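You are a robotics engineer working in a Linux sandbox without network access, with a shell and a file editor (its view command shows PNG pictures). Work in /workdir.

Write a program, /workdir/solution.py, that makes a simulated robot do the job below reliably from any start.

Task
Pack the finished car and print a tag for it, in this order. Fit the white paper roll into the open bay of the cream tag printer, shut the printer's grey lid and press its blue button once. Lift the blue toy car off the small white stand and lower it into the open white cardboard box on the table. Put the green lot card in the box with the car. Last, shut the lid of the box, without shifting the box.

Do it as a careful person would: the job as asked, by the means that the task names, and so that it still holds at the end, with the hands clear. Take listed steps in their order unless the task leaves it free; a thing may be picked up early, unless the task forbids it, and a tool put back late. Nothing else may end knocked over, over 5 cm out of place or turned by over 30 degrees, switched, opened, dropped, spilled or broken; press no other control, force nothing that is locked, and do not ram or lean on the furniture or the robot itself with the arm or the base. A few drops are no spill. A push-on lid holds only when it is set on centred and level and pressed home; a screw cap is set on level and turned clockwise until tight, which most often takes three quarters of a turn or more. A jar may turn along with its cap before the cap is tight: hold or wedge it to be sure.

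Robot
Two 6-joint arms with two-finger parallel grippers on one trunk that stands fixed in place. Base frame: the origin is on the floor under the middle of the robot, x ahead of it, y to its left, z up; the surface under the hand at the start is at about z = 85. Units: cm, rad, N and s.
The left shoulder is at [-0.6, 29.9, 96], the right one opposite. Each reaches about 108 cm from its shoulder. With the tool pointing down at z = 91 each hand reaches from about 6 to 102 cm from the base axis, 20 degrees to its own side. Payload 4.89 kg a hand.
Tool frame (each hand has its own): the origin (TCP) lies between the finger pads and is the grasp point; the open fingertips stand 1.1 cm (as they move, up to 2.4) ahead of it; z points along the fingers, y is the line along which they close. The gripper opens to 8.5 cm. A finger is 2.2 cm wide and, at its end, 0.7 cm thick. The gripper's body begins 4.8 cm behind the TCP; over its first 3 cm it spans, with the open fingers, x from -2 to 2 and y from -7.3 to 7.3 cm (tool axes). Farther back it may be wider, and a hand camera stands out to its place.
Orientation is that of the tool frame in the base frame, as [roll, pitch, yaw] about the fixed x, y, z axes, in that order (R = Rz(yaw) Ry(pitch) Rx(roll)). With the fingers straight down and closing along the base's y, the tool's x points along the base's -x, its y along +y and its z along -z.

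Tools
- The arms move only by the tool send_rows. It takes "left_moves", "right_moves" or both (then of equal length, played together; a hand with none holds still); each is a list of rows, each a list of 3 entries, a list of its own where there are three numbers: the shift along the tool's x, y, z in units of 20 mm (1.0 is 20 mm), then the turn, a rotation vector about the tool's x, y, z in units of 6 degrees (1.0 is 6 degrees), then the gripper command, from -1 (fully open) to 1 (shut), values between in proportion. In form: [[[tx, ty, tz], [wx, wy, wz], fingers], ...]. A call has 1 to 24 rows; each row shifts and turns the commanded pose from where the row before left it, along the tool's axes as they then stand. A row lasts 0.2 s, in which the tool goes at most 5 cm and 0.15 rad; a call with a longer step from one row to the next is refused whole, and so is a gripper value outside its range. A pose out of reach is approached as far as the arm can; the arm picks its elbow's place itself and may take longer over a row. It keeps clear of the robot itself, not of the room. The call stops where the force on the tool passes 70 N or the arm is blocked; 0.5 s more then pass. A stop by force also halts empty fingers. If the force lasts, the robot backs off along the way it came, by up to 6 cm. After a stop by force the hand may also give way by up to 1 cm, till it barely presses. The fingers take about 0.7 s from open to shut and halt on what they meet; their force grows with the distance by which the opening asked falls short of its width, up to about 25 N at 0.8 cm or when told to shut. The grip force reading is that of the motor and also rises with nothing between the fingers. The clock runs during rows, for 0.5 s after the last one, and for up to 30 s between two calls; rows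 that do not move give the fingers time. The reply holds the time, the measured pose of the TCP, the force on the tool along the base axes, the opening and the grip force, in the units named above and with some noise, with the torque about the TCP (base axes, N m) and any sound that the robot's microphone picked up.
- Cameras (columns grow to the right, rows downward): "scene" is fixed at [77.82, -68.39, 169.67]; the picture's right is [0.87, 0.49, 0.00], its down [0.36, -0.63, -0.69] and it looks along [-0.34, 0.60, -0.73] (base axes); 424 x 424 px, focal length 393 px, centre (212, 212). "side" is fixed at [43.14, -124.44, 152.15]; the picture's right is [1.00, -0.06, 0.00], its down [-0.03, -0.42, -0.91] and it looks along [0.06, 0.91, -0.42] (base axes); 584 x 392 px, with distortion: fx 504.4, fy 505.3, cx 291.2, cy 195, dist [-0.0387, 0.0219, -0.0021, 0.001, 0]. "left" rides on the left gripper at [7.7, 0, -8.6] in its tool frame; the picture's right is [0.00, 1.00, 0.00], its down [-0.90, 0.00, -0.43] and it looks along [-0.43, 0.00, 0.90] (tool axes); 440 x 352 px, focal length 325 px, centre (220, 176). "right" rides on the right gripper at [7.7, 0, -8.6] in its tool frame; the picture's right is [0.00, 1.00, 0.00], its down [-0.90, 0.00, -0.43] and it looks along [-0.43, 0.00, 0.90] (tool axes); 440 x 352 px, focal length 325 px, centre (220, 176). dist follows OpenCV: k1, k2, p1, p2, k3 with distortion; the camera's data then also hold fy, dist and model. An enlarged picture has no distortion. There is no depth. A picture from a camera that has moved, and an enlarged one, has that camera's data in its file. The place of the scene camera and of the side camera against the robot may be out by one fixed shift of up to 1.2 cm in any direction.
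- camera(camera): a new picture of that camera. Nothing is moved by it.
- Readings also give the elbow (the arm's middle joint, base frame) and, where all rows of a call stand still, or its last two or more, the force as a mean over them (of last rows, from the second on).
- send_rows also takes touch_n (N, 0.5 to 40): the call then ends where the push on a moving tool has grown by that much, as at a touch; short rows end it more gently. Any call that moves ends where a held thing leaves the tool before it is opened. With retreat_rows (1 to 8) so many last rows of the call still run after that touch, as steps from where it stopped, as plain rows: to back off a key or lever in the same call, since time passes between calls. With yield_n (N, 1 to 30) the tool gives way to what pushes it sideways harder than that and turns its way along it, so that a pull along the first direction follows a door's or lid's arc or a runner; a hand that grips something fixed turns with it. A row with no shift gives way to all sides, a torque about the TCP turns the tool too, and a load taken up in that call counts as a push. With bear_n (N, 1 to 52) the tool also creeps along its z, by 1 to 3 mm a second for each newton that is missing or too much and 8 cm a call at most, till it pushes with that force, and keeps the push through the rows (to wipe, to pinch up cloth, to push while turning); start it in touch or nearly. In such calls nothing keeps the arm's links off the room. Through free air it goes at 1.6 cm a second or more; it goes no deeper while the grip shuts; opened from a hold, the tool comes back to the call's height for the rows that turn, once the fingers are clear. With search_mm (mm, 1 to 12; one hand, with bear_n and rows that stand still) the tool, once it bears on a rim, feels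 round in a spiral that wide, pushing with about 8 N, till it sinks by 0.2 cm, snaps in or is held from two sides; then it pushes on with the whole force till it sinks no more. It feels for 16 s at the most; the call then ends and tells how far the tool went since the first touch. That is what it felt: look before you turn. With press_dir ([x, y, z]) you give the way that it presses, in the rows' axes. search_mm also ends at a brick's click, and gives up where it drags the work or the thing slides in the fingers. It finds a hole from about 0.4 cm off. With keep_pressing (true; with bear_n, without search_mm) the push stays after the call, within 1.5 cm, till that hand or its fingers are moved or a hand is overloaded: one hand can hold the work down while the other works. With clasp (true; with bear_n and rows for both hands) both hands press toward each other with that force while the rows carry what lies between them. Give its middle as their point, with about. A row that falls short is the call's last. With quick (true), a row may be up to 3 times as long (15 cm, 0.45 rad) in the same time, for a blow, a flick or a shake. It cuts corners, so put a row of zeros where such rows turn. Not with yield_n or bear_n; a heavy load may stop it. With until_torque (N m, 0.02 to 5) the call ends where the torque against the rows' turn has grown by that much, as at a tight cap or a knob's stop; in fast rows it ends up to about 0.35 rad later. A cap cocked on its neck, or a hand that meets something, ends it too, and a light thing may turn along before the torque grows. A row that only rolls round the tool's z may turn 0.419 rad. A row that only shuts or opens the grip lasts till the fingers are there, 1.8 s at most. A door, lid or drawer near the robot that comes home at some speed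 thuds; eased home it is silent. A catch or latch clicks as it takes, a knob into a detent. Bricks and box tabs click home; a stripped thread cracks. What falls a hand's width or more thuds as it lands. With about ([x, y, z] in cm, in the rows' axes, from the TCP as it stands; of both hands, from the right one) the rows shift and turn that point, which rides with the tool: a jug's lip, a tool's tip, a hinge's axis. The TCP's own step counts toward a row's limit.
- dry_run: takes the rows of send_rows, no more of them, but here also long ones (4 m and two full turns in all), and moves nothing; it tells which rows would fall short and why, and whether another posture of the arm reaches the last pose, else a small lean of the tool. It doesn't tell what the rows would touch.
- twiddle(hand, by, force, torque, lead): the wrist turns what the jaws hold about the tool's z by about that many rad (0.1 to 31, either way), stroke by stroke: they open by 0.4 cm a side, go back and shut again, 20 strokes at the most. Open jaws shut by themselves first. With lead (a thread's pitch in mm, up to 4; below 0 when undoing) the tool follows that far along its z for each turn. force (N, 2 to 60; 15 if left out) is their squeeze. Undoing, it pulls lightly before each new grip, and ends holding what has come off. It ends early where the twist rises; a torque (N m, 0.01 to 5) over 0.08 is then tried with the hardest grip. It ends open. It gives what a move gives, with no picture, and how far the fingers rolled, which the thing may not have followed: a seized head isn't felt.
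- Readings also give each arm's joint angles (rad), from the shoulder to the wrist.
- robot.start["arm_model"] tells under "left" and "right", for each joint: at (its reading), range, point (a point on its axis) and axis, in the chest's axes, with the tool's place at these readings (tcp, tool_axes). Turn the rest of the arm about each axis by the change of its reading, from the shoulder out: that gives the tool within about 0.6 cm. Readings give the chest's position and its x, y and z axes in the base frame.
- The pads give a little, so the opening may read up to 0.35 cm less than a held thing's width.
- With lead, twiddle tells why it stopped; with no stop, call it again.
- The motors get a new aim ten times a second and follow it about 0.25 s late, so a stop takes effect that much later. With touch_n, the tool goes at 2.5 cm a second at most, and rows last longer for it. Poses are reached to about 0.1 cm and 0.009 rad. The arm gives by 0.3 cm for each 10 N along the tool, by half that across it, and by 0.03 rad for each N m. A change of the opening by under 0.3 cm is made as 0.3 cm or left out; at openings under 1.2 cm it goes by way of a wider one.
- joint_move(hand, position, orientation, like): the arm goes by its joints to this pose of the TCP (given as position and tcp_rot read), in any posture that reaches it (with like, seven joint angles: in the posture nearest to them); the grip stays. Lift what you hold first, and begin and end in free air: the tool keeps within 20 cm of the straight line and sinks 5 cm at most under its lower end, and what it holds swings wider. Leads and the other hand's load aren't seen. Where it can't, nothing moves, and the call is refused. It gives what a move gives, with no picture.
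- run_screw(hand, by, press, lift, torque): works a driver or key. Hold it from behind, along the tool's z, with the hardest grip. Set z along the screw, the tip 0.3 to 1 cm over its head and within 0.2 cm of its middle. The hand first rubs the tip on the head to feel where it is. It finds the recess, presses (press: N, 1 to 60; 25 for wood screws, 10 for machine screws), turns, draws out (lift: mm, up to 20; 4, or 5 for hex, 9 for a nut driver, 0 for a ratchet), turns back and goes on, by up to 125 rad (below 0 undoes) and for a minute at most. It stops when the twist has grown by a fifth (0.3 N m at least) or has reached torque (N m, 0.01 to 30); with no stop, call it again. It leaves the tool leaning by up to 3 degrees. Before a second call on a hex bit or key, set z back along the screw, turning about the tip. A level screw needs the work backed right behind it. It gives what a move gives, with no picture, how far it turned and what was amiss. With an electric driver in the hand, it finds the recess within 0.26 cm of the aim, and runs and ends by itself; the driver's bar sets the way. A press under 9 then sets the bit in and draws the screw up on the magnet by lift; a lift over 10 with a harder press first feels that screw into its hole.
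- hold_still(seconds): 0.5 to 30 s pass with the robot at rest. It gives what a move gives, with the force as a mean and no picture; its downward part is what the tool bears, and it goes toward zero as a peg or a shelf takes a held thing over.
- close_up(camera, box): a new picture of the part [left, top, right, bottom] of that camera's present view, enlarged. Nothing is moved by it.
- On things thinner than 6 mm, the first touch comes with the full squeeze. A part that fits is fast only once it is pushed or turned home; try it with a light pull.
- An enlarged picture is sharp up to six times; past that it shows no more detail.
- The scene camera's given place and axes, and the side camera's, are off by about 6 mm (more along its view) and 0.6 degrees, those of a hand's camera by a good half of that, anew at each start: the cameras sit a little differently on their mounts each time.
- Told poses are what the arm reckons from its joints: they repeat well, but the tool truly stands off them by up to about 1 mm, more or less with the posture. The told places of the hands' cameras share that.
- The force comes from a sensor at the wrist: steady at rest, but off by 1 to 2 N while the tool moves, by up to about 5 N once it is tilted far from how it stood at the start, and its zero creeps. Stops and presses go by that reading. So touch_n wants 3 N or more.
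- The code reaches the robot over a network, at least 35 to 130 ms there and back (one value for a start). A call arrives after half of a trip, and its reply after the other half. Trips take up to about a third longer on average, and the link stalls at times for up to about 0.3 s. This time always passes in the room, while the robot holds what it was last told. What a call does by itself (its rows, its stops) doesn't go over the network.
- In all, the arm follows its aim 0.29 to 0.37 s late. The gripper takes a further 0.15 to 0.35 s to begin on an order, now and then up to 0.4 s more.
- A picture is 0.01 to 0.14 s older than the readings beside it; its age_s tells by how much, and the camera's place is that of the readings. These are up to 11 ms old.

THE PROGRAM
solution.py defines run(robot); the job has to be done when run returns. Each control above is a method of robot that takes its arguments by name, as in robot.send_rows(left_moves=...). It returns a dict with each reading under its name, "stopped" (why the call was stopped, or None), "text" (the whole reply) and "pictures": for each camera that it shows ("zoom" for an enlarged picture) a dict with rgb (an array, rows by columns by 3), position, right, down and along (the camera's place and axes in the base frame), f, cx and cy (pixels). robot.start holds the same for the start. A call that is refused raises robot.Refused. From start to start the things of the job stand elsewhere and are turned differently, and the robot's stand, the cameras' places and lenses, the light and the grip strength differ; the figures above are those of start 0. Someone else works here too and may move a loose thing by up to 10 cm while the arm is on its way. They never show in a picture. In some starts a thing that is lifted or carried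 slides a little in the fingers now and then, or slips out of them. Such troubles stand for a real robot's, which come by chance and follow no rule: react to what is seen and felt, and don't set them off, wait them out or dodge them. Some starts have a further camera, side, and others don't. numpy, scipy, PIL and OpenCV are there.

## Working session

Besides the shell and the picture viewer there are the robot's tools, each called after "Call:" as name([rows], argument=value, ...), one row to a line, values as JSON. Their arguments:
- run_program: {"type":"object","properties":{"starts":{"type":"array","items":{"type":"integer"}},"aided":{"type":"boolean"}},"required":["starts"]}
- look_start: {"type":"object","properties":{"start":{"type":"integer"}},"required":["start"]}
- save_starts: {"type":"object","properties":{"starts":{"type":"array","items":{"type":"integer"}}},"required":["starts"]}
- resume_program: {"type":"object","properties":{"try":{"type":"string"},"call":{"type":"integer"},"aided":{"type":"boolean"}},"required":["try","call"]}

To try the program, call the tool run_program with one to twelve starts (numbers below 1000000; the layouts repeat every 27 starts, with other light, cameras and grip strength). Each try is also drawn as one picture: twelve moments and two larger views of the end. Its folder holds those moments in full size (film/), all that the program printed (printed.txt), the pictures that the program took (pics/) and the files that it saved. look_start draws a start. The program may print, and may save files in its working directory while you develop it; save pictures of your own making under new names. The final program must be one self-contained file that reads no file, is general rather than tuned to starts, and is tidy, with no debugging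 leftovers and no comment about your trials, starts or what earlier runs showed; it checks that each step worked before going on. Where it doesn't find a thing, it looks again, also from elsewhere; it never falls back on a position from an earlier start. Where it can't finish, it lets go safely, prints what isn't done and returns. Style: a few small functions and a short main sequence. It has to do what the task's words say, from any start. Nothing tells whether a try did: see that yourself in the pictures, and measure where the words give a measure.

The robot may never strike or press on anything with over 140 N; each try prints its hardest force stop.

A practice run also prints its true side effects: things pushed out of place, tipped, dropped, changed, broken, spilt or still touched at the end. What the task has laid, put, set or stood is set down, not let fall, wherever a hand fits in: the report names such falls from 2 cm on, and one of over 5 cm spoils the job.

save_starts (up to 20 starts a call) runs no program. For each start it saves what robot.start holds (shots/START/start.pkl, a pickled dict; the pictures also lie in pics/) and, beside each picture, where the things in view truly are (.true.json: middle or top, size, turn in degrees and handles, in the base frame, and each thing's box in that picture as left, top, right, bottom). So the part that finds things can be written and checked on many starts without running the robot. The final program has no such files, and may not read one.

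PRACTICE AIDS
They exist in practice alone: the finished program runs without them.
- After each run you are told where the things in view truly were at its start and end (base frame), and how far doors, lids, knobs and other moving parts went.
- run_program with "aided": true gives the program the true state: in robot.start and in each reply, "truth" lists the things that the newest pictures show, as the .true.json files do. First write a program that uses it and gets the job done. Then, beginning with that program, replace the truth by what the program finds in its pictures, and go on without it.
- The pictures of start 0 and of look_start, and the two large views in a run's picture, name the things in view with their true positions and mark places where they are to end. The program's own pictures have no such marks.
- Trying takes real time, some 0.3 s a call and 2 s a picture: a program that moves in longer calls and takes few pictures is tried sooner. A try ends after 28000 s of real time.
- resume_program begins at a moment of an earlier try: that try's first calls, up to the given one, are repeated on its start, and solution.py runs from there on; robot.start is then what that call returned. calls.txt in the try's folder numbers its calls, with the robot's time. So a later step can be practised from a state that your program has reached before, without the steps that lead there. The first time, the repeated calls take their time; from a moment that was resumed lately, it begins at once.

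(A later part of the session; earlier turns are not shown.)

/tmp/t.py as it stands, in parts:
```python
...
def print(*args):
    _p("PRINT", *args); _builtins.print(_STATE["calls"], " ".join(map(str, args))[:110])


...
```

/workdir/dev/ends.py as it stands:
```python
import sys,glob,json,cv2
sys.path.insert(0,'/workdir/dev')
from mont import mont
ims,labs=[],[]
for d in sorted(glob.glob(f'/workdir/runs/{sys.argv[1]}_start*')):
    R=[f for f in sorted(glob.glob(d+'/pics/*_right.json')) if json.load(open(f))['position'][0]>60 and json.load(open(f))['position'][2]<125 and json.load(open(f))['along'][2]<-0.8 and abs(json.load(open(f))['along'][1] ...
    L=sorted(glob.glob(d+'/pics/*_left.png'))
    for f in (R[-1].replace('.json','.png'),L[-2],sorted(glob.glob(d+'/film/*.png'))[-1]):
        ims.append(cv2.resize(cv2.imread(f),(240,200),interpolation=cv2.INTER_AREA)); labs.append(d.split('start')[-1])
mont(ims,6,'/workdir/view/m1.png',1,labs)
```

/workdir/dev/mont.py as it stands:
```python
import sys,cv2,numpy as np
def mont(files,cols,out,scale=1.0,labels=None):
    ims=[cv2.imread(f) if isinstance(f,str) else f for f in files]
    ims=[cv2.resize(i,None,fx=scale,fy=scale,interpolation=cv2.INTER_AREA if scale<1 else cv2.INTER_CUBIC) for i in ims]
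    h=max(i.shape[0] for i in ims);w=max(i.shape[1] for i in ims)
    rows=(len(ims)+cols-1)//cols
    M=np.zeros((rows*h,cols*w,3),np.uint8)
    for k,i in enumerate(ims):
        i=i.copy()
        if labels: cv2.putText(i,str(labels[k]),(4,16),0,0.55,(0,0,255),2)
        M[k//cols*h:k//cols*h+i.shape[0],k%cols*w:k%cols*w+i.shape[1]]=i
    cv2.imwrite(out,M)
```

View /workdir/view/m1.png

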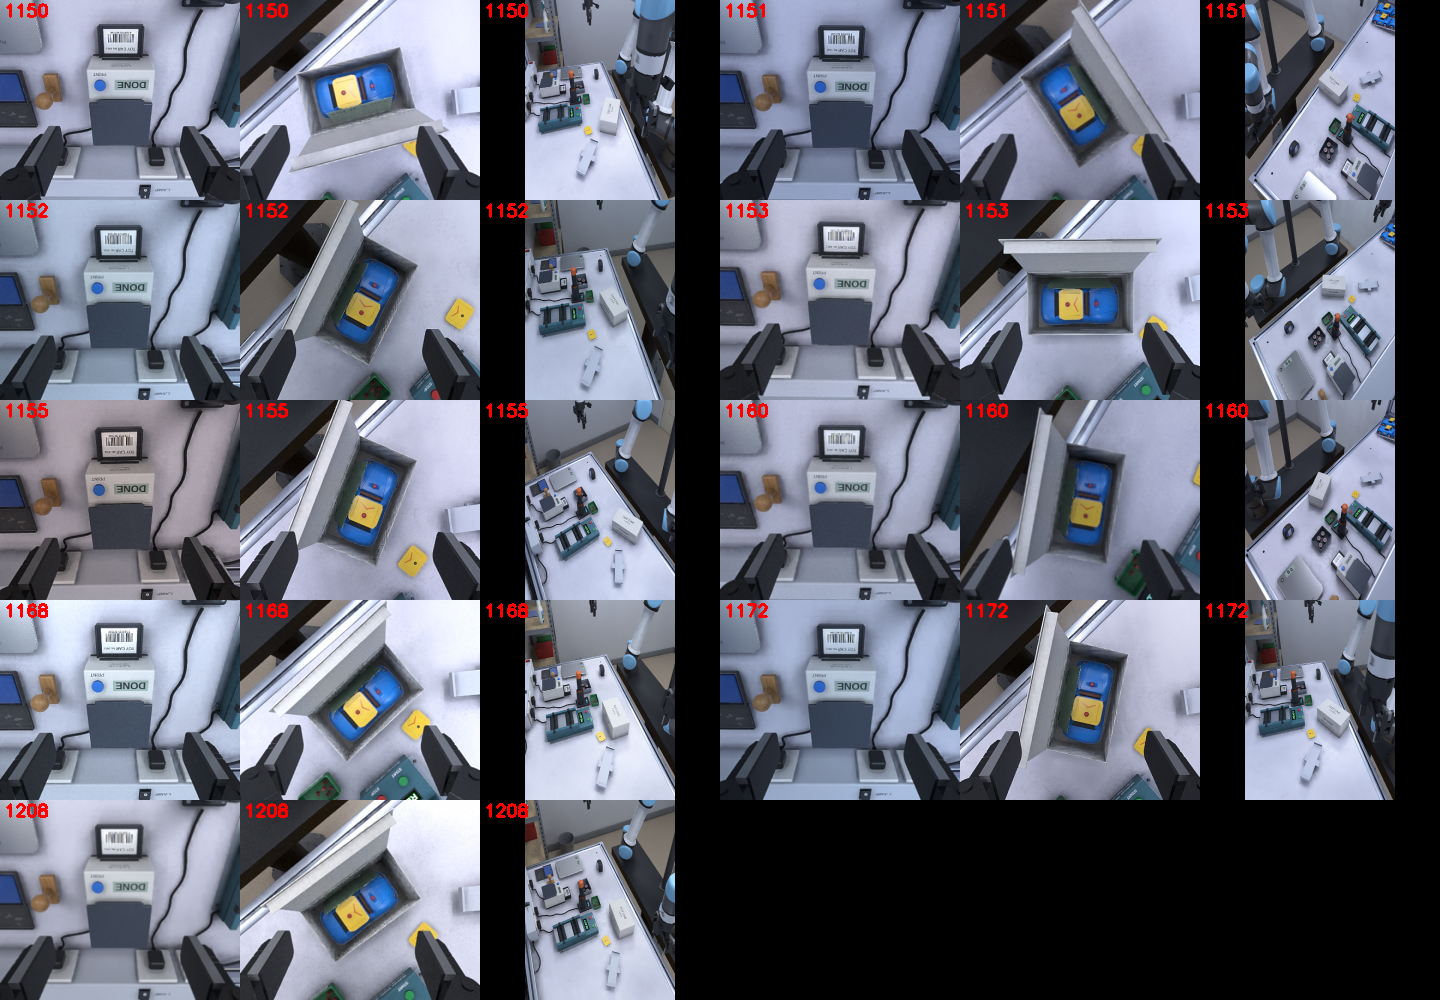

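View /workdir/view/m2.png

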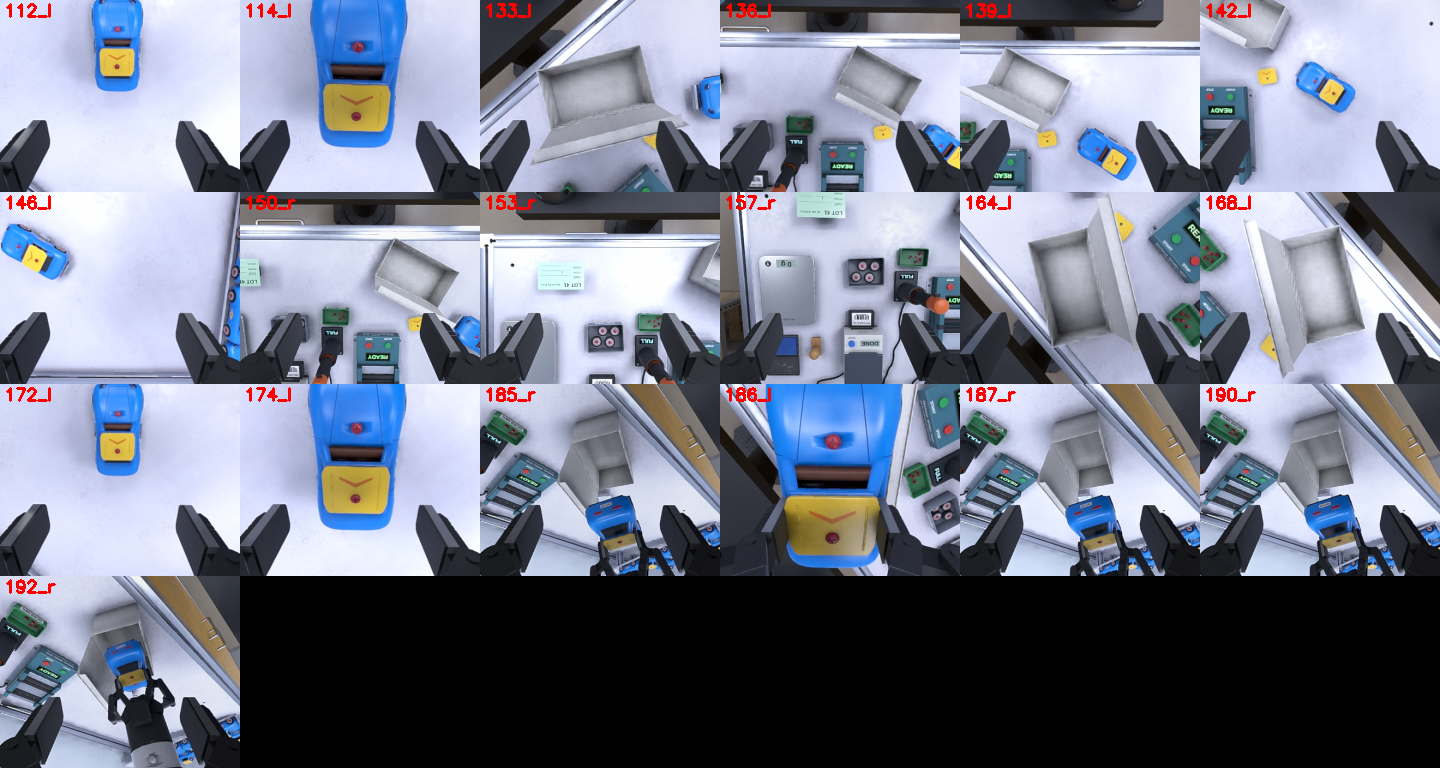

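Call:
run_program(starts=[40213,51877,63020,77451,88306,104729,215443,333667,420911,507133,698041,912367])

```text
start 40213: the program ran to its end; ended at 462 s after 234 calls; force stops 0; side effects: none; picture: runs/099_start40213/film.png
truly, at the start (base frame, cm): tag roll middle [41.0, -30.2, 88.0], turned -112.0 degrees; printer roll bay top [89.4, -30.5, 86.4], turned -90.0 degrees; printer lid middle [94.1, -30.5, 98.4], turned to 80.0 degrees (shut 0.0, open 105.0); print button middle [82.5, -33.9, 93.5], slid to -0.0 (shut 0.0, open 0.3); toy car middle [63.7, 29.2, 91.5], turned -35.0 degrees; toy box middle [41.4, 2.6, 89.3], turned 1.0 degrees; lot card middle [44.0, -42.0, 91.7], turned -90.0 degrees; box lid middle [41.3, 9.2, 99.8], turned to 100.0 degrees (shut 0.0, open 150.0); direction switch middle [66.6, -16.5, 103.9], slid to -0.5 (shut -0.5, open 0.5); start button middle [66.9, 1.5, 88.7], slid to -0.0 (shut 0.0, open 0.3); car roof middle [61.0, 11.5, 85.3], turned -80.0 degrees; cordless screwdriver middle [68.5, -16.5, 97.5], turned -90.0 degrees; tape measure middle [44.0, -42.0, 88.3], turned -90.0 degrees; stop button middle [66.9, -4.5, 88.7], slid to -0.0 (shut 0.0, open 0.3); bonnet screw middle [61.8, 26.5, 92.3], turned -35.0 degrees; front left wheel middle [63.9, 23.1, 89.7], turned to 0.0 degrees (shut 0.0, open 360.0)
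truly, at the end (base frame, cm): tag roll middle [89.2, -30.5, 89.2], turned 180.0 degrees; printer lid middle [90.1, -30.5, 93.9], turned to -0.0 degrees (shut 0.0, open 105.0); print button middle [82.5, -33.9, 93.5], slid to -0.0 (shut 0.0, open 0.3); toy car middle [41.1, 2.1, 88.9], turned -90.0 degrees; toy box middle [41.4, 2.5, 89.3], turned 1.0 degrees; lot card middle [41.3, 6.4, 88.9], turned 1.0 degrees; box lid middle [41.4, 2.0, 93.6], turned to -0.0 degrees (shut 0.0, open 150.0); tape measure middle [44.0, -42.0, 88.3], turned -90.0 degrees; bench scale tare button middle [59.9, -59.0, 86.9], slid to -0.0 (shut 0.0, open 0.2); bench scale middle [68.5, -53.5, 85.9], turned -90.0 degrees; car roof middle [48.2, 86.1, 93.3], turned -90.0 degrees
truly, parts that move: printer lid turns from 0 (shut) to 105 (open) degrees: 80 at the start, -0 to 80 on the way, -0 at the end; print button slides from 0 (shut) to 3 (open) mm: -0 at the start, -0 to 2.5 on the way, -0 at the end; box lid turns from 0 (shut) to 150 (open) degrees: 100 at the start, -0 to 100.3 on the way, -0 at the end; direction switch slides from -5 (shut) to 5 (open) mm: -5 at the start, -5 to -5 on the way, -5 at the end; start button slides from 0 (shut) to 3 (open) mm: -0 at the start, -0 to -0 on the way, -0 at the end; stop button slides from 0 (shut) to 3 (open) mm: -0 at the start, -0 to -0 on the way, -0 at the end; front left wheel turns from 0 (shut) to 360 (open) degrees: 0 at the start, -2.6 to 0 on the way, -1.7 at the end; bench scale tare button slides from 0 (shut) to 2 (open) mm: -0 at the start, -0 to -0 on the way, -0 at the end
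Trouble: the roll slipped out of the fingers
All done.

start 51877: the program ran to its end; ended at 377 s after 186 calls; force stops 0; side effects: none; picture: runs/099_start51877/film.png
truly, at the start (base frame, cm): tag roll middle [41.0, -30.2, 88.0], turned -112.0 degrees; printer lid middle [94.1, -30.5, 98.4], turned to 80.0 degrees (shut 0.0, open 105.0); print button middle [82.5, -33.9, 93.5], slid to -0.0 (shut 0.0, open 0.3); toy car middle [63.7, 29.2, 91.5], turned -35.0 degrees; toy box middle [41.4, 2.6, 89.3], turned 1.0 degrees; lot card middle [44.0, -42.0, 91.7], turned -90.0 degrees; box lid middle [41.3, 9.2, 99.8], turned to 100.0 degrees (shut 0.0, open 150.0); direction switch middle [66.6, -16.5, 103.9], slid to -0.5 (shut -0.5, open 0.5); tape measure middle [44.0, -42.0, 88.3], turned -90.0 degrees; cordless screwdriver middle [68.5, -16.5, 97.5], turned -90.0 degrees; spare wheel middle [60.7, -30.3, 86.0], turned -47.0 degrees; spare wheel middle [60.8, -26.5, 86.0], turned -82.0 degrees; parts tray middle [62.5, -29.5, 86.8], turned -88.0 degrees; spare wheel middle [64.1, -32.2, 86.0], turned -71.0 degrees; spare wheel middle [64.3, -28.1, 86.0], turned -58.0 degrees; parts tray middle [58.2, -15.0, 86.2], turned -92.0 degrees
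truly, at the end (base frame, cm): tag roll middle [89.5, -30.3, 89.3], turned 180.0 degrees; printer lid middle [90.1, -30.5, 93.9], turned to -0.0 degrees (shut 0.0, open 105.0); print button middle [82.5, -33.9, 93.5], slid to -0.0 (shut 0.0, open 0.3); toy car middle [41.2, 2.2, 88.9], turned -90.0 degrees; toy box middle [41.4, 2.5, 89.3], turned 1.0 degrees; lot card middle [41.4, 6.5, 89.0], turned 1.0 degrees; box lid middle [41.4, 2.0, 93.6], turned to -0.0 degrees (shut 0.0, open 150.0); tape measure middle [44.0, -42.0, 88.3], turned -90.0 degrees; bench scale tare button middle [59.9, -59.0, 86.9], slid to -0.0 (shut 0.0, open 0.2); bench scale middle [68.5, -53.5, 85.9], turned -90.0 degrees; car roof middle [48.2, 86.1, 93.3], turned -90.0 degrees
truly, parts that move: printer lid turns from 0 (shut) to 105 (open) degrees: 80 at the start, -0 to 80 on the way, -0 at the end; print button slides from 0 (shut) to 3 (open) mm: -0 at the start, -0 to 3 on the way, -0 at the end; box lid turns from 0 (shut) to 150 (open) degrees: 100 at the start, -0 to 100.2 on the way, -0 at the end; direction switch slides from -5 (shut) to 5 (open) mm: -5 at the start, -5 to -5 on the way, -5 at the end; front right wheel turns from 0 (shut) to 360 (open) degrees: 0 at the start, -0.2 to 0 on the way, -0.2 at the end; rear left wheel turns from 0 (shut) to 360 (open) degrees: 0 at the start, -0.9 to 0 on the way, -0.8 at the end; front left wheel turns from 0 (shut) to 360 (open) degrees: 0 at the start, 0 to 5.8 on the way, 5.7 at the end; rear right wheel turns from 0 (shut) to 360 (open) degrees: 0 at the start, 0 to 0 on the way, 0 at the end
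All done.

start 63020: the program ran to its end; ended at 371 s after 185 calls; force stops 0; side effects: none; picture: runs/099_start63020/film.png
truly, at the start (base frame, cm): tag roll middle [45.8, -23.6, 88.0], turned -66.0 degrees; printer roll bay top [89.4, -30.5, 86.4], turned -90.0 degrees; printer lid middle [94.1, -30.5, 98.4], turned to 80.0 degrees (shut 0.0, open 105.0); print button middle [82.5, -33.9, 93.5], slid to -0.0 (shut 0.0, open 0.3); toy car middle [63.7, 29.2, 91.5], turned -35.0 degrees; toy box middle [41.8, -1.9, 89.3], turned 177.0 degrees; lot card middle [44.0, -42.0, 91.7], turned -90.0 degrees; box lid middle [41.5, -8.5, 99.8], turned to 100.0 degrees (shut 0.0, open 150.0); tape measure middle [44.0, -42.0, 88.3], turned -90.0 degrees; bench scale tare button middle [59.9, -59.0, 86.9], slid to -0.0 (shut 0.0, open 0.2); spare wheel middle [60.7, -30.3, 86.0], turned -47.0 degrees; spare wheel middle [64.1, -32.2, 86.0], turned -71.0 degrees; cordless screwdriver middle [68.5, -16.5, 97.5], turned -90.0 degrees; parts tray middle [62.5, -29.5, 86.8], turned -88.0 degrees; bench scale middle [68.5, -53.5, 85.9], turned -90.0 degrees; spare wheel middle [60.8, -26.5, 86.0], turned -82.0 degrees
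truly, at the end (base frame, cm): tag roll middle [89.3, -30.5, 89.2], turned 1.0 degrees; printer lid middle [90.1, -30.5, 93.9], turned to -0.0 degrees (shut 0.0, open 105.0); print button middle [82.5, -33.9, 93.5], slid to -0.0 (shut 0.0, open 0.3); toy car middle [41.4, -1.5, 88.9], turned -91.0 degrees; toy box middle [41.8, -1.9, 89.3], turned 177.0 degrees; lot card middle [41.3, -5.8, 89.0], turned -2.0 degrees; box lid middle [41.8, -1.3, 93.6], turned to -0.0 degrees (shut 0.0, open 150.0); tape measure middle [44.0, -42.0, 88.3], turned -90.0 degrees; bench scale tare button middle [59.9, -59.0, 86.9], slid to -0.0 (shut 0.0, open 0.2); bench scale middle [68.5, -53.5, 85.9], turned -90.0 degrees; car roof middle [48.2, 86.1, 93.3], turned -90.0 degrees
truly, parts that move: printer lid turns from 0 (shut) to 105 (open) degrees: 80 at the start, -0 to 80 on the way, -0 at the end; print button slides from 0 (shut) to 3 (open) mm: -0 at the start, -0 to 2.3 on the way, -0 at the end; box lid turns from 0 (shut) to 150 (open) degrees: 100 at the start, -0 to 100.2 on the way, -0 at the end; bench scale tare button slides from 0 (shut) to 2 (open) mm: -0 at the start, -0 to -0 on the way, -0 at the end; front left wheel turns from 0 (shut) to 360 (open) degrees: 0 at the start, -0.4 to 0 on the way, -0.3 at the end; rear left wheel turns from 0 (shut) to 360 (open) degrees: 0 at the start, -0.4 to 0 on the way, -0.3 at the end; front right wheel turns from 0 (shut) to 360 (open) degrees: 0 at the start, 0 to 11.5 on the way, 11.5 at the end; rear right wheel turns from 0 (shut) to 360 (open) degrees: 0 at the start, -0.5 to 0 on the way, -0.4 at the end
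All done.

start 77451: the program ran to its end; ended at 388 s after 187 calls; force stops 0; side effects: none; picture: runs/099_start77451/film.png
truly, at the start (base frame, cm): tag roll middle [47.4, -8.5, 88.0], turned 156.0 degrees; printer lid middle [94.1, -20.5, 98.4], turned to 80.0 degrees (shut 0.0, open 105.0); print button middle [82.5, -23.9, 93.5], slid to -0.0 (shut 0.0, open 0.3); toy car middle [63.7, 39.2, 91.5], turned -35.0 degrees; toy box middle [46.4, 22.1, 89.3], turned -89.0 degrees; lot card middle [43.9, -32.0, 91.7], turned -90.0 degrees; box lid middle [53.0, 22.2, 99.8], turned to 100.0 degrees (shut 0.0, open 150.0); direction switch middle [66.5, -6.5, 103.9], slid to -0.5 (shut -0.5, open 0.5); tape measure middle [44.0, -32.0, 88.3], turned -90.0 degrees; cordless screwdriver middle [68.5, -6.5, 97.5], turned -90.0 degrees; spare wheel middle [60.7, -20.3, 86.0], turned -47.0 degrees; parts tray middle [62.5, -19.5, 86.8], turned -88.0 degrees; spare wheel middle [60.8, -16.5, 86.0], turned -82.0 degrees; spare wheel middle [64.1, -22.2, 86.0], turned -71.0 degrees; spare wheel middle [64.3, -18.1, 86.0], turned -58.0 degrees; spare screw middle [58.0, -5.6, 85.8], turned -130.0 degrees
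truly, at the end (base frame, cm): tag roll middle [89.0, -20.7, 89.3], turned 180.0 degrees; printer lid middle [90.1, -20.5, 93.9], turned to -0.0 degrees (shut 0.0, open 105.0); print button middle [82.5, -23.9, 93.5], slid to -0.0 (shut 0.0, open 0.3); toy car middle [46.0, 22.1, 88.9], turned -180.0 degrees; toy box middle [46.4, 22.1, 89.3], turned -89.0 degrees; lot card middle [50.2, 21.8, 88.9], turned 90.0 degrees; box lid middle [45.8, 22.1, 93.6], turned to -0.0 degrees (shut 0.0, open 150.0); bench scale tare button middle [59.9, -49.0, 86.9], slid to -0.0 (shut 0.0, open 0.2); tape measure middle [44.0, -32.0, 88.3], turned -90.0 degrees; front left wheel middle [42.3, 27.0, 87.1], turned to 2.2 degrees (shut 0.0, open 360.0); car roof middle [46.0, 20.4, 91.5], turned -180.0 degrees
truly, parts that move: printer lid turns from 0 (shut) to 105 (open) degrees: 80 at the start, -0 to 80 on the way, -0 at the end; print button slides from 0 (shut) to 3 (open) mm: -0 at the start, -0 to 2.4 on the way, -0 at the end; box lid turns from 0 (shut) to 150 (open) degrees: 100 at the start, -0 to 100.1 on the way, -0 at the end; direction switch slides from -5 (shut) to 5 (open) mm: -5 at the start, -5 to -5 on the way, -5 at the end; bench scale tare button slides from 0 (shut) to 2 (open) mm: -0 at the start, -0 to -0 on the way, -0 at the end; front right wheel turns from 0 (shut) to 360 (open) degrees: 0 at the start, 0 to 0.2 on the way, 0.2 at the end; rear right wheel turns from 0 (shut) to 360 (open) degrees: 0 at the start, 0 to 0.2 on the way, 0.2 at the end; front left wheel turns from 0 (shut) to 360 (open) degrees: 0 at the start, -0.1 to 2.2 on the way, 2.2 at the end
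All done.

start 88306: the program ran to its end; ended at 373 s after 186 calls; force stops 0; side effects: none; picture: runs/099_start88306/film.png
truly, at the start (base frame, cm): tag roll middle [45.6, -26.8, 88.0], turned 129.0 degrees; printer lid middle [89.1, -25.5, 98.4], turned to 80.0 degrees (shut 0.0, open 105.0); print button middle [77.5, -28.9, 93.5], slid to -0.0 (shut 0.0, open 0.3); toy car middle [58.7, 34.2, 91.5], turned -35.0 degrees; toy box middle [38.9, 12.9, 89.3], turned -117.0 degrees; lot card middle [38.9, -37.0, 91.7], turned -90.0 degrees; box lid middle [44.8, 9.9, 99.8], turned to 100.0 degrees (shut 0.0, open 150.0); direction switch middle [61.5, -11.5, 103.9], slid to -0.5 (shut -0.5, open 0.5); cordless screwdriver middle [63.5, -11.5, 97.5], turned -90.0 degrees; bonnet screw middle [56.8, 31.5, 92.3], turned -35.0 degrees; car roof middle [59.7, 35.6, 94.1], turned -35.0 degrees; roof screw middle [60.1, 36.2, 94.2], turned -35.0 degrees; front left wheel middle [58.9, 28.1, 89.7], turned to 0.0 degrees (shut 0.0, open 360.0); front right wheel middle [52.9, 32.3, 89.7], turned to 0.0 degrees (shut 0.0, open 360.0); start button middle [61.9, 6.5, 88.7], slid to -0.0 (shut 0.0, open 0.3); car roof middle [56.0, 16.4, 85.3], turned -80.0 degrees
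truly, at the end (base frame, cm): tag roll middle [84.1, -25.6, 89.3], turned 180.0 degrees; printer lid middle [85.1, -25.5, 93.9], turned to -0.0 degrees (shut 0.0, open 105.0); print button middle [77.5, -28.9, 93.5], slid to -0.0 (shut 0.0, open 0.3); toy car middle [38.7, 13.2, 88.9], turned 152.0 degrees; toy box middle [38.9, 12.9, 89.3], turned -117.0 degrees; lot card middle [42.6, 11.4, 89.0], turned 63.0 degrees; box lid middle [38.4, 13.2, 93.6], turned to -0.0 degrees (shut 0.0, open 150.0); tape measure middle [39.0, -37.0, 88.3], turned -90.0 degrees; bench scale tare button middle [54.9, -54.0, 86.9], slid to -0.0 (shut 0.0, open 0.2); bench scale middle [63.5, -48.5, 85.9], turned -90.0 degrees
truly, parts that move: printer lid turns from 0 (shut) to 105 (open) degrees: 80 at the start, -0 to 80 on the way, -0 at the end; print button slides from 0 (shut) to 3 (open) mm: -0 at the start, -0 to 2.4 on the way, -0 at the end; box lid turns from 0 (shut) to 150 (open) degrees: 100 at the start, -0 to 100.1 on the way, -0 at the end; direction switch slides from -5 (shut) to 5 (open) mm: -5 at the start, -5 to -5 on the way, -5 at the end; front left wheel turns from 0 (shut) to 360 (open) degrees: 0 at the start, 0 to 13.9 on the way, 13.8 at the end; front right wheel turns from 0 (shut) to 360 (open) degrees: 0 at the start, -0.6 to 0 on the way, -0.6 at the end; start button slides from 0 (shut) to 3 (open) mm: -0 at the start, -0 to -0 on the way, -0 at the end; rear right wheel turns from 0 (shut) to 360 (open) degrees: 0 at the start, -0.8 to 0 on the way, -0.8 at the end
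All done.

start 104729: the program ran to its end; ended at 373 s after 187 calls; force stops 0; side effects: none; picture: runs/099_start104729/film.png
truly, at the start (base frame, cm): tag roll middle [37.8, -28.0, 88.0], turned -61.0 degrees; printer lid middle [89.1, -25.5, 98.4], turned to 80.0 degrees (shut 0.0, open 105.0); print button middle [77.5, -28.9, 93.5], slid to -0.0 (shut 0.0, open 0.3); toy car middle [58.7, 34.2, 91.5], turned -35.0 degrees; toy box middle [41.7, 10.5, 89.3], turned -95.0 degrees; lot card middle [38.9, -37.0, 91.7], turned -90.0 degrees; box lid middle [48.3, 9.9, 99.8], turned to 100.0 degrees (shut 0.0, open 150.0); cordless screwdriver middle [63.5, -11.5, 97.5], turned -90.0 degrees; spare wheel middle [55.7, -25.3, 86.0], turned -47.0 degrees; parts tray middle [57.5, -24.5, 86.8], turned -88.0 degrees; spare wheel middle [55.8, -21.5, 86.0], turned -82.0 degrees; tape measure middle [39.0, -37.0, 88.3], turned -90.0 degrees; spare wheel middle [59.1, -27.2, 86.0], turned -71.0 degrees; spare wheel middle [59.3, -23.1, 86.0], turned -58.0 degrees; spare screw middle [53.0, -10.6, 85.8], turned -130.0 degrees; parts tray middle [53.2, -10.0, 86.2], turned -92.0 degrees
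truly, at the end (base frame, cm): tag roll middle [84.0, -25.5, 89.3], turned -1.0 degrees; printer lid middle [85.1, -25.5, 93.9], turned to -0.0 degrees (shut 0.0, open 105.0); print button middle [77.5, -28.9, 93.5], slid to -0.0 (shut 0.0, open 0.3); toy car middle [41.1, 10.3, 88.9], turned 174.0 degrees; toy box middle [41.5, 10.5, 89.3], turned -96.0 degrees; lot card middle [45.3, 10.3, 88.9], turned 84.0 degrees; box lid middle [41.0, 10.5, 93.6], turned to -0.0 degrees (shut 0.0, open 150.0); tape measure middle [39.0, -37.0, 88.3], turned -90.0 degrees; bench scale tare button middle [54.9, -54.0, 86.9], slid to -0.0 (shut 0.0, open 0.2); bench scale middle [63.5, -48.5, 85.9], turned -90.0 degrees
truly, parts that move: printer lid turns from 0 (shut) to 105 (open) degrees: 80 at the start, -0 to 80 on the way, -0 at the end; print button slides from 0 (shut) to 3 (open) mm: -0 at the start, -0 to 2.4 on the way, -0 at the end; box lid turns from 0 (shut) to 150 (open) degrees: 100 at the start, -0 to 100.7 on the way, -0 at the end; rear right wheel turns from 0 (shut) to 360 (open) degrees: 0 at the start, 0 to 0 on the way, 0 at the end; front right wheel turns from 0 (shut) to 360 (open) degrees: 0 at the start, 0 to 0.6 on the way, 0.6 at the end; rear left wheel turns from 0 (shut) to 360 (open) degrees: 0 at the start, 0 to 0.8 on the way, 0.8 at the end; front left wheel turns from 0 (shut) to 360 (open) degrees: 0 at the start, 0 to 14.8 on the way, 14.8 at the end; direction switch slides from -5 (shut) to 5 (open) mm: -5 at the start, -5 to -5 on the way, -5 at the end
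All done.

start 215443: the program ran to its end; ended at 389 s after 186 calls; force stops 0; side effects: none; picture: runs/099_start215443/film.png
truly, at the start (base frame, cm): tag roll middle [41.0, -30.2, 88.0], turned -112.0 degrees; printer lid middle [94.1, -30.5, 98.4], turned to 80.0 degrees (shut 0.0, open 105.0); print button middle [82.5, -33.9, 93.5], slid to -0.0 (shut 0.0, open 0.3); toy car middle [63.7, 29.2, 91.5], turned -35.0 degrees; toy box middle [41.4, 2.6, 89.3], turned 1.0 degrees; lot card middle [44.0, -42.0, 91.7], turned -90.0 degrees; box lid middle [41.3, 9.2, 99.8], turned to 100.0 degrees (shut 0.0, open 150.0); cordless screwdriver middle [68.5, -16.5, 97.5], turned -90.0 degrees; tape measure middle [44.0, -42.0, 88.3], turned -90.0 degrees; spare wheel middle [60.7, -30.3, 86.0], turned -47.0 degrees; spare wheel middle [60.8, -26.5, 86.0], turned -82.0 degrees; parts tray middle [62.5, -29.5, 86.8], turned -88.0 degrees; spare wheel middle [64.1, -32.2, 86.0], turned -71.0 degrees; spare wheel middle [64.3, -28.1, 86.0], turned -58.0 degrees; car roof middle [61.0, 11.5, 85.3], turned -80.0 degrees; spare screw middle [58.0, -15.6, 85.8], turned -130.0 degrees
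truly, at the end (base frame, cm): tag roll middle [89.1, -30.4, 89.3], turned -180.0 degrees; printer lid middle [90.1, -30.5, 93.9], turned to -0.0 degrees (shut 0.0, open 105.0); print button middle [82.5, -33.9, 93.5], slid to -0.0 (shut 0.0, open 0.3); toy car middle [41.3, 1.9, 88.9], turned -90.0 degrees; toy box middle [41.4, 2.4, 89.3], turned 1.0 degrees; lot card middle [41.4, 6.1, 89.0], turned 0.0 degrees; box lid middle [41.4, 1.8, 93.6], turned to -0.0 degrees (shut 0.0, open 150.0); tape measure middle [44.0, -42.0, 88.3], turned -90.0 degrees; bench scale tare button middle [59.9, -59.0, 86.9], slid to -0.0 (shut 0.0, open 0.2); bench scale middle [68.5, -53.5, 85.9], turned -90.0 degrees; car roof middle [48.2, 86.1, 93.3], turned -90.0 degrees
truly, parts that move: printer lid turns from 0 (shut) to 105 (open) degrees: 80 at the start, -0 to 80 on the way, -0 at the end; print button slides from 0 (shut) to 3 (open) mm: -0 at the start, -0 to 2.4 on the way, -0 at the end; box lid turns from 0 (shut) to 150 (open) degrees: 100 at the start, -0 to 100.8 on the way, -0 at the end; front right wheel turns from 0 (shut) to 360 (open) degrees: 0 at the start, 0 to 0.5 on the way, 0.5 at the end; rear left wheel turns from 0 (shut) to 360 (open) degrees: 0 at the start, -1.3 to 0 on the way, -0.4 at the end; front left wheel turns from 0 (shut) to 360 (open) degrees: 0 at the start, 0 to 3.2 on the way, 3.2 at the end; rear right wheel turns from 0 (shut) to 360 (open) degrees: 0 at the start, 0 to 0 on the way, 0 at the end; direction switch slides from -5 (shut) to 5 (open) mm: -5 at the start, -5 to -5 on the way, -5 at the end
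All done.

start 333667: the program ran to its end; ended at 367 s after 190 calls; force stops 0; side effects: none; picture: runs/099_start333667/film.png
truly, at the start (base frame, cm): tag roll middle [36.9, -9.1, 88.0], turned 146.0 degrees; printer lid middle [89.1, -25.5, 98.4], turned to 80.0 degrees (shut 0.0, open 105.0); print button middle [77.5, -28.9, 93.5], slid to -0.0 (shut 0.0, open 0.3); toy car middle [58.7, 34.2, 91.5], turned -35.0 degrees; toy box middle [37.0, 11.1, 89.3], turned -1.0 degrees; lot card middle [39.0, -37.0, 91.7], turned -90.0 degrees; box lid middle [37.1, 17.7, 99.8], turned to 100.0 degrees (shut 0.0, open 150.0); bonnet screw middle [56.8, 31.5, 92.3], turned -35.0 degrees; car roof middle [59.7, 35.6, 94.1], turned -35.0 degrees; roof screw middle [60.1, 36.2, 94.2], turned -35.0 degrees; front left wheel middle [58.9, 28.1, 89.7], turned to 0.0 degrees (shut 0.0, open 360.0); front right wheel middle [52.9, 32.3, 89.7], turned to 0.0 degrees (shut 0.0, open 360.0); car roof middle [56.0, 16.5, 85.3], turned -80.0 degrees; start button middle [61.9, 6.5, 88.7], slid to -0.0 (shut 0.0, open 0.3); direction switch middle [61.6, -11.5, 103.9], slid to -0.5 (shut -0.5, open 0.5); rear left wheel middle [64.6, 36.3, 89.7], turned to 0.0 degrees (shut 0.0, open 360.0)
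truly, at the end (base frame, cm): tag roll middle [84.0, -25.5, 89.3], turned 180.0 degrees; printer lid middle [85.1, -25.5, 93.9], turned to -0.0 degrees (shut 0.0, open 105.0); print button middle [77.5, -28.9, 93.5], slid to -0.0 (shut 0.0, open 0.3); toy car middle [36.8, 10.6, 88.9], turned -92.0 degrees; toy box middle [37.0, 10.9, 89.3], turned -1.0 degrees; lot card middle [36.8, 14.9, 89.0], turned -1.0 degrees; box lid middle [37.0, 10.3, 93.6], turned to -0.0 degrees (shut 0.0, open 150.0); tape measure middle [39.0, -37.0, 88.3], turned -90.0 degrees; bench scale tare button middle [54.9, -54.0, 86.9], slid to -0.0 (shut 0.0, open 0.2); bench scale middle [63.5, -48.5, 85.9], turned -90.0 degrees
truly, parts that move: printer lid turns from 0 (shut) to 105 (open) degrees: 80 at the start, -0 to 80 on the way, -0 at the end; print button slides from 0 (shut) to 3 (open) mm: -0 at the start, -0 to 2.5 on the way, -0 at the end; box lid turns from 0 (shut) to 150 (open) degrees: 100 at the start, -0 to 100.5 on the way, -0 at the end; front left wheel turns from 0 (shut) to 360 (open) degrees: 0 at the start, 0 to 2.6 on the way, 2 at the end; front right wheel turns from 0 (shut) to 360 (open) degrees: 0 at the start, -0.4 to 0 on the way, -0.4 at the end; start button slides from 0 (shut) to 3 (open) mm: -0 at the start, -0 to -0 on the way, -0 at the end; direction switch slides from -5 (shut) to 5 (open) mm: -5 at the start, -5 to -5 on the way, -5 at the end; rear left wheel turns from 0 (shut) to 360 (open) degrees: 0 at the start, 0 to 0.9 on the way, 0.3 at the end
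All done.

start 420911: the program ran to its end; ended at 386 s after 188 calls; force stops 0; side effects: none; picture: runs/099_start420911/film.png
truly, at the start (base frame, cm): tag roll middle [38.3, -10.6, 88.0], turned -14.0 degrees; printer lid middle [89.1, -25.5, 98.4], turned to 80.0 degrees (shut 0.0, open 105.0); print button middle [77.5, -28.9, 93.5], slid to -0.0 (shut 0.0, open 0.3); toy car middle [58.7, 34.2, 91.5], turned -35.0 degrees; toy box middle [34.4, 14.5, 89.3], turned -89.0 degrees; lot card middle [38.9, -37.0, 91.7], turned -90.0 degrees; box lid middle [41.0, 14.6, 99.8], turned to 100.0 degrees (shut 0.0, open 150.0); direction switch middle [61.5, -11.5, 103.9], slid to -0.5 (shut -0.5, open 0.5); cordless screwdriver middle [63.5, -11.5, 97.5], turned -90.0 degrees; spare wheel middle [55.7, -25.3, 86.0], turned -47.0 degrees; parts tray middle [57.5, -24.5, 86.8], turned -88.0 degrees; spare wheel middle [59.1, -27.2, 86.0], turned -71.0 degrees; spare wheel middle [55.8, -21.5, 86.0], turned -82.0 degrees; spare wheel middle [59.3, -23.1, 86.0], turned -58.0 degrees; tape measure middle [39.0, -37.0, 88.3], turned -90.0 degrees; spare screw middle [53.0, -10.6, 85.8], turned -130.0 degrees
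truly, at the end (base frame, cm): tag roll middle [84.1, -25.7, 89.3], turned 0.0 degrees; printer lid middle [85.1, -25.5, 93.9], turned to -0.0 degrees (shut 0.0, open 105.0); print button middle [77.5, -28.9, 93.5], slid to -0.0 (shut 0.0, open 0.3); toy car middle [33.7, 14.4, 88.9], turned 180.0 degrees; toy box middle [34.2, 14.5, 89.3], turned -90.0 degrees; lot card middle [38.0, 14.3, 88.9], turned 90.0 degrees; box lid middle [33.6, 14.5, 93.6], turned to -0.0 degrees (shut 0.0, open 150.0); tape measure middle [39.0, -37.0, 88.3], turned -90.0 degrees; bench scale tare button middle [54.9, -54.0, 86.9], slid to -0.0 (shut 0.0, open 0.2); bench scale middle [63.5, -48.5, 85.9], turned -90.0 degrees
truly, parts that move: printer lid turns from 0 (shut) to 105 (open) degrees: 80 at the start, -0 to 80 on the way, -0 at the end; print button slides from 0 (shut) to 3 (open) mm: -0 at the start, -0 to 2.4 on the way, -0 at the end; box lid turns from 0 (shut) to 150 (open) degrees: 100 at the start, -0 to 101 on the way, -0 at the end; direction switch slides from -5 (shut) to 5 (open) mm: -5 at the start, -5 to -5 on the way, -5 at the end; rear right wheel turns from 0 (shut) to 360 (open) degrees: 0 at the start, 0 to 0 on the way, 0 at the end; front right wheel turns from 0 (shut) to 360 (open) degrees: 0 at the start, -0.2 to 0 on the way, 0 at the end; rear left wheel turns from 0 (shut) to 360 (open) degrees: 0 at the start, -0.8 to 0 on the way, -0.2 at the end; front left wheel turns from 0 (shut) to 360 (open) degrees: 0 at the start, 0 to 10.5 on the way, 10.5 at the end
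All done.

start 507133: the program ran to its end; ended at 389 s after 185 calls; force stops 0; side effects: none; picture: runs/099_start507133/film.png
truly, at the start (base frame, cm): tag roll middle [33.5, -13.9, 88.0], turned 159.0 degrees; printer lid middle [89.1, -25.5, 98.4], turned to 80.0 degrees (shut 0.0, open 105.0); print button middle [77.5, -28.9, 93.5], slid to -0.0 (shut 0.0, open 0.3); toy car middle [58.7, 34.2, 91.5], turned -35.0 degrees; toy box middle [39.7, 9.0, 89.3], turned 46.0 degrees; lot card middle [39.0, -37.0, 91.7], turned -90.0 degrees; box lid middle [34.9, 13.6, 99.8], turned to 100.0 degrees (shut 0.0, open 150.0); direction switch middle [61.6, -11.5, 103.9], slid to -0.5 (shut -0.5, open 0.5); tape measure middle [39.0, -37.0, 88.3], turned -90.0 degrees; cordless screwdriver middle [63.5, -11.5, 97.5], turned -90.0 degrees; spare wheel middle [55.7, -25.3, 86.0], turned -47.0 degrees; parts tray middle [57.5, -24.5, 86.8], turned -88.0 degrees; spare wheel middle [59.1, -27.2, 86.0], turned -71.0 degrees; spare wheel middle [55.8, -21.5, 86.0], turned -82.0 degrees; spare wheel middle [59.3, -23.1, 86.0], turned -58.0 degrees; bench scale tare button middle [54.9, -54.0, 86.9], slid to -0.0 (shut 0.0, open 0.2)
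truly, at the end (base frame, cm): tag roll middle [84.3, -25.6, 89.3], turned -180.0 degrees; printer lid middle [85.1, -25.5, 93.9], turned to -0.0 degrees (shut 0.0, open 105.0); print button middle [77.5, -28.9, 93.5], slid to -0.0 (shut 0.0, open 0.3); toy car middle [39.8, 8.8, 88.9], turned 137.0 degrees; toy box middle [39.8, 8.9, 89.3], turned 46.0 degrees; lot card middle [36.8, 11.8, 89.0], turned 46.0 degrees; box lid middle [40.2, 8.5, 93.6], turned to -0.0 degrees (shut 0.0, open 150.0); tape measure middle [39.0, -37.0, 88.3], turned -90.0 degrees; bench scale tare button middle [54.9, -54.0, 86.9], slid to -0.0 (shut 0.0, open 0.2); bench scale middle [63.5, -48.5, 85.9], turned -90.0 degrees
truly, parts that move: printer lid turns from 0 (shut) to 105 (open) degrees: 80 at the start, -0 to 80 on the way, -0 at the end; print button slides from 0 (shut) to 3 (open) mm: -0 at the start, -0 to 2.5 on the way, -0 at the end; box lid turns from 0 (shut) to 150 (open) degrees: 100 at the start, -0 to 100.2 on the way, -0 at the end; direction switch slides from -5 (shut) to 5 (open) mm: -5 at the start, -5 to -5 on the way, -5 at the end; bench scale tare button slides from 0 (shut) to 2 (open) mm: -0 at the start, -0 to -0 on the way, -0 at the end; front right wheel turns from 0 (shut) to 360 (open) degrees: 0 at the start, 0 to 5.9 on the way, 5.7 at the end; front left wheel turns from 0 (shut) to 360 (open) degrees: 0 at the start, -0.4 to 0.1 on the way, 0.1 at the end; rear left wheel turns from 0 (shut) to 360 (open) degrees: 0 at the start, -0.4 to 0.1 on the way, 0.1 at the end
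All done.

start 698041: the program ran to its end; ended at 373 s after 186 calls; force stops 0; side effects: none; picture: runs/099_start698041/film.png
truly, at the start (base frame, cm): tag roll middle [41.0, -30.2, 88.0], turned -112.0 degrees; printer lid middle [94.1, -30.5, 98.4], turned to 80.0 degrees (shut 0.0, open 105.0); print button middle [82.5, -33.9, 93.5], slid to -0.0 (shut 0.0, open 0.3); toy car middle [63.7, 29.2, 91.5], turned -35.0 degrees; toy box middle [41.4, 2.6, 89.3], turned 1.0 degrees; lot card middle [44.0, -42.0, 91.7], turned -90.0 degrees; box lid middle [41.3, 9.2, 99.8], turned to 100.0 degrees (shut 0.0, open 150.0); tape measure middle [44.0, -42.0, 88.3], turned -90.0 degrees; cordless screwdriver middle [68.5, -16.5, 97.5], turned -90.0 degrees; spare wheel middle [60.7, -30.3, 86.0], turned -47.0 degrees; parts tray middle [62.5, -29.5, 86.8], turned -88.0 degrees; spare wheel middle [60.8, -26.5, 86.0], turned -82.0 degrees; spare wheel middle [64.1, -32.2, 86.0], turned -71.0 degrees; spare wheel middle [64.3, -28.1, 86.0], turned -58.0 degrees; spare screw middle [58.0, -15.6, 85.8], turned -130.0 degrees; parts tray middle [58.2, -15.0, 86.2], turned -92.0 degrees
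truly, at the end (base frame, cm): tag roll middle [89.4, -30.5, 89.3], turned -180.0 degrees; printer lid middle [90.1, -30.5, 93.9], turned to -0.0 degrees (shut 0.0, open 105.0); print button middle [82.5, -33.9, 93.5], slid to -0.0 (shut 0.0, open 0.3); toy car middle [41.3, 2.3, 88.9], turned -90.0 degrees; toy box middle [41.4, 2.6, 89.3], turned 1.0 degrees; lot card middle [41.1, 6.5, 89.0], turned 1.0 degrees; box lid middle [41.4, 2.0, 93.6], turned to -0.0 degrees (shut 0.0, open 150.0); tape measure middle [44.0, -42.0, 88.3], turned -90.0 degrees; bench scale tare button middle [59.9, -59.0, 86.9], slid to -0.0 (shut 0.0, open 0.2); bench scale middle [68.5, -53.5, 85.9], turned -90.0 degrees; car roof middle [48.2, 86.1, 93.3], turned -90.0 degrees
truly, parts that move: printer lid turns from 0 (shut) to 105 (open) degrees: 80 at the start, -0 to 80 on the way, -0 at the end; print button slides from 0 (shut) to 3 (open) mm: -0 at the start, -0 to 2.4 on the way, -0 at the end; box lid turns from 0 (shut) to 150 (open) degrees: 100 at the start, -0 to 100.1 on the way, -0 at the end; rear right wheel turns from 0 (shut) to 360 (open) degrees: 0 at the start, 0 to 0 on the way, 0 at the end; front right wheel turns from 0 (shut) to 360 (open) degrees: 0 at the start, 0 to 0.2 on the way, 0.2 at the end; direction switch slides from -5 (shut) to 5 (open) mm: -5 at the start, -5 to -5 on the way, -5 at the end; bench scale tare button slides from 0 (shut) to 2 (open) mm: -0 at the start, -0 to -0 on the way, -0 at the end; lamp switch turns from -12 (shut) to 12 (open) degrees: -12 at the start, -12 to -12 on the way, -12 at the end
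All done.

start 912367: the program ran to its end; ended at 379 s after 186 calls; force stops 0; side effects: none; picture: runs/099_start912367/film.png
truly, at the start (base frame, cm): tag roll middle [41.0, -30.2, 88.0], turned -112.0 degrees; printer lid middle [94.1, -30.5, 98.4], turned to 80.0 degrees (shut 0.0, open 105.0); print button middle [82.5, -33.9, 93.5], slid to -0.0 (shut 0.0, open 0.3); toy car middle [63.7, 29.2, 91.5], turned -35.0 degrees; toy box middle [41.4, 2.6, 89.3], turned 1.0 degrees; lot card middle [43.9, -42.0, 91.7], turned -90.0 degrees; box lid middle [41.3, 9.2, 99.8], turned to 100.0 degrees (shut 0.0, open 150.0); direction switch middle [66.5, -16.5, 103.9], slid to -0.5 (shut -0.5, open 0.5); tape measure middle [44.0, -42.0, 88.3], turned -90.0 degrees; car roof middle [61.0, 11.4, 85.3], turned -80.0 degrees; front right wheel middle [57.9, 27.3, 89.7], turned to 0.0 degrees (shut 0.0, open 360.0); cordless screwdriver middle [68.5, -16.5, 97.5], turned -90.0 degrees; start button middle [66.9, 1.5, 88.7], slid to -0.0 (shut 0.0, open 0.3); front left wheel middle [63.9, 23.1, 89.7], turned to 0.0 degrees (shut 0.0, open 360.0)
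truly, at the end (base frame, cm): tag roll middle [89.0, -30.5, 89.2], turned 180.0 degrees; printer lid middle [90.1, -30.5, 93.9], turned to -0.0 degrees (shut 0.0, open 105.0); print button middle [82.5, -33.9, 93.5], slid to -0.0 (shut 0.0, open 0.3); toy car middle [41.4, 2.1, 88.9], turned -90.0 degrees; toy box middle [41.4, 2.5, 89.3], turned 1.0 degrees; lot card middle [41.3, 6.4, 88.9], turned 0.0 degrees; box lid middle [41.4, 1.9, 93.6], turned to -0.0 degrees (shut 0.0, open 150.0); tape measure middle [44.0, -42.0, 88.3], turned -90.0 degrees; bench scale tare button middle [59.9, -59.0, 86.9], slid to -0.0 (shut 0.0, open 0.2); bench scale middle [68.5, -53.5, 85.9], turned -90.0 degrees; car roof middle [48.2, 86.1, 93.3], turned -90.0 degrees
truly, parts that move: printer lid turns from 0 (shut) to 105 (open) degrees: 80 at the start, -0 to 80 on the way, -0 at the end; print button slides from 0 (shut) to 3 (open) mm: -0 at the start, -0 to 2.5 on the way, -0 at the end; box lid turns from 0 (shut) to 150 (open) degrees: 100 at the start, -0 to 100.3 on the way, -0 at the end; direction switch slides from -5 (shut) to 5 (open) mm: -5 at the start, -5 to -5 on the way, -5 at the end; front right wheel turns from 0 (shut) to 360 (open) degrees: 0 at the start, -0.1 to 0.2 on the way, -0.1 at the end; start button slides from 0 (shut) to 3 (open) mm: -0 at the start, -0 to -0 on the way, -0 at the end; front left wheel turns from 0 (shut) to 360 (open) degrees: 0 at the start, 0 to 1.2 on the way, 1.1 at the end; rear right wheel turns from 0 (shut) to 360 (open) degrees: 0 at the start, -0.2 to 0.2 on the way, -0.2 at the end
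All done.
```

```bash
cd /workdir && python3 dev/ends.py 099 && cmp solution.py old/final096.py && echo same && grep -n "open(\|print(\|import \|truth\|#" solution.py && python3 - <<'E'
import ast,re
src=open('/workdir/solution.py').read(); t=ast.parse(src)
names=[n.name for n in ast.walk(t) if isinstance(n,(ast.FunctionDef,ast.ClassDef))]+[x.id for n in t.body if isinstance(n,ast.Assign) for x in n.targets if isinstance(x,ast.Name)]
print('unused:',[n for n in names if len(re.findall(r'\b'+n+r'\b',src))<2])
print('longest function:',max((n.end_lineno-n.lineno+1,n.name) for n in ast.walk(t) if isinstance(n,ast.FunctionDef)))
E
```

```text
same
6:from collections import namedtuple
7:from contextlib import suppress
8:from itertools import cycle
10:import cv2
11:import numpy as np
12:from scipy.spatial.transform import Rotation, Slerp
258:# A shape's patch has its colour, and so has its origin, which lies at one of its heights. It looks the same after a
259:# turn by its period. Step and spread set the search for it, and least is the support that it needs. The origins: on the
260:# roll's top face or in its middle, on the printer's button, the car's roof, the card's middle and the box's hinge.
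375:# What a hand holds, its pose in the tool's frame and its width between the fingers.
571:# Sets of spots (x, y toward the hand's own side, pitch) at which a hand looks to survey the table. As the table is
572:# longer on the left, the left hand adds the far spot to each set.
664:# The tool's pose, from the middle of the lying roll, as the right hand holds it by its end faces.
853:# How a thing goes into the box: its pose at a station, the stations (y, z, lean) in the box's frame on its way in and on
854:# the hand's way out, the opening that lets it go, and the slants to the box from which the other hand can watch.
855:# The lean keeps the gripper's knuckles from under the lid's flap, which would catch on them.
906:# The card's pose in the frame of the tool that pinches the middle of a long edge.
908:# The places (y) along the table's front edge at which an arm can lay its fingers along that edge.
1041:            print("Trouble:", trouble)
1059:        print("Trouble:", trouble)
1060:    print("Not done: " + "; ".join(step[0] for step in steps) if steps else "All done.")
unused: []
longest function: (20, 'load_roll')
```

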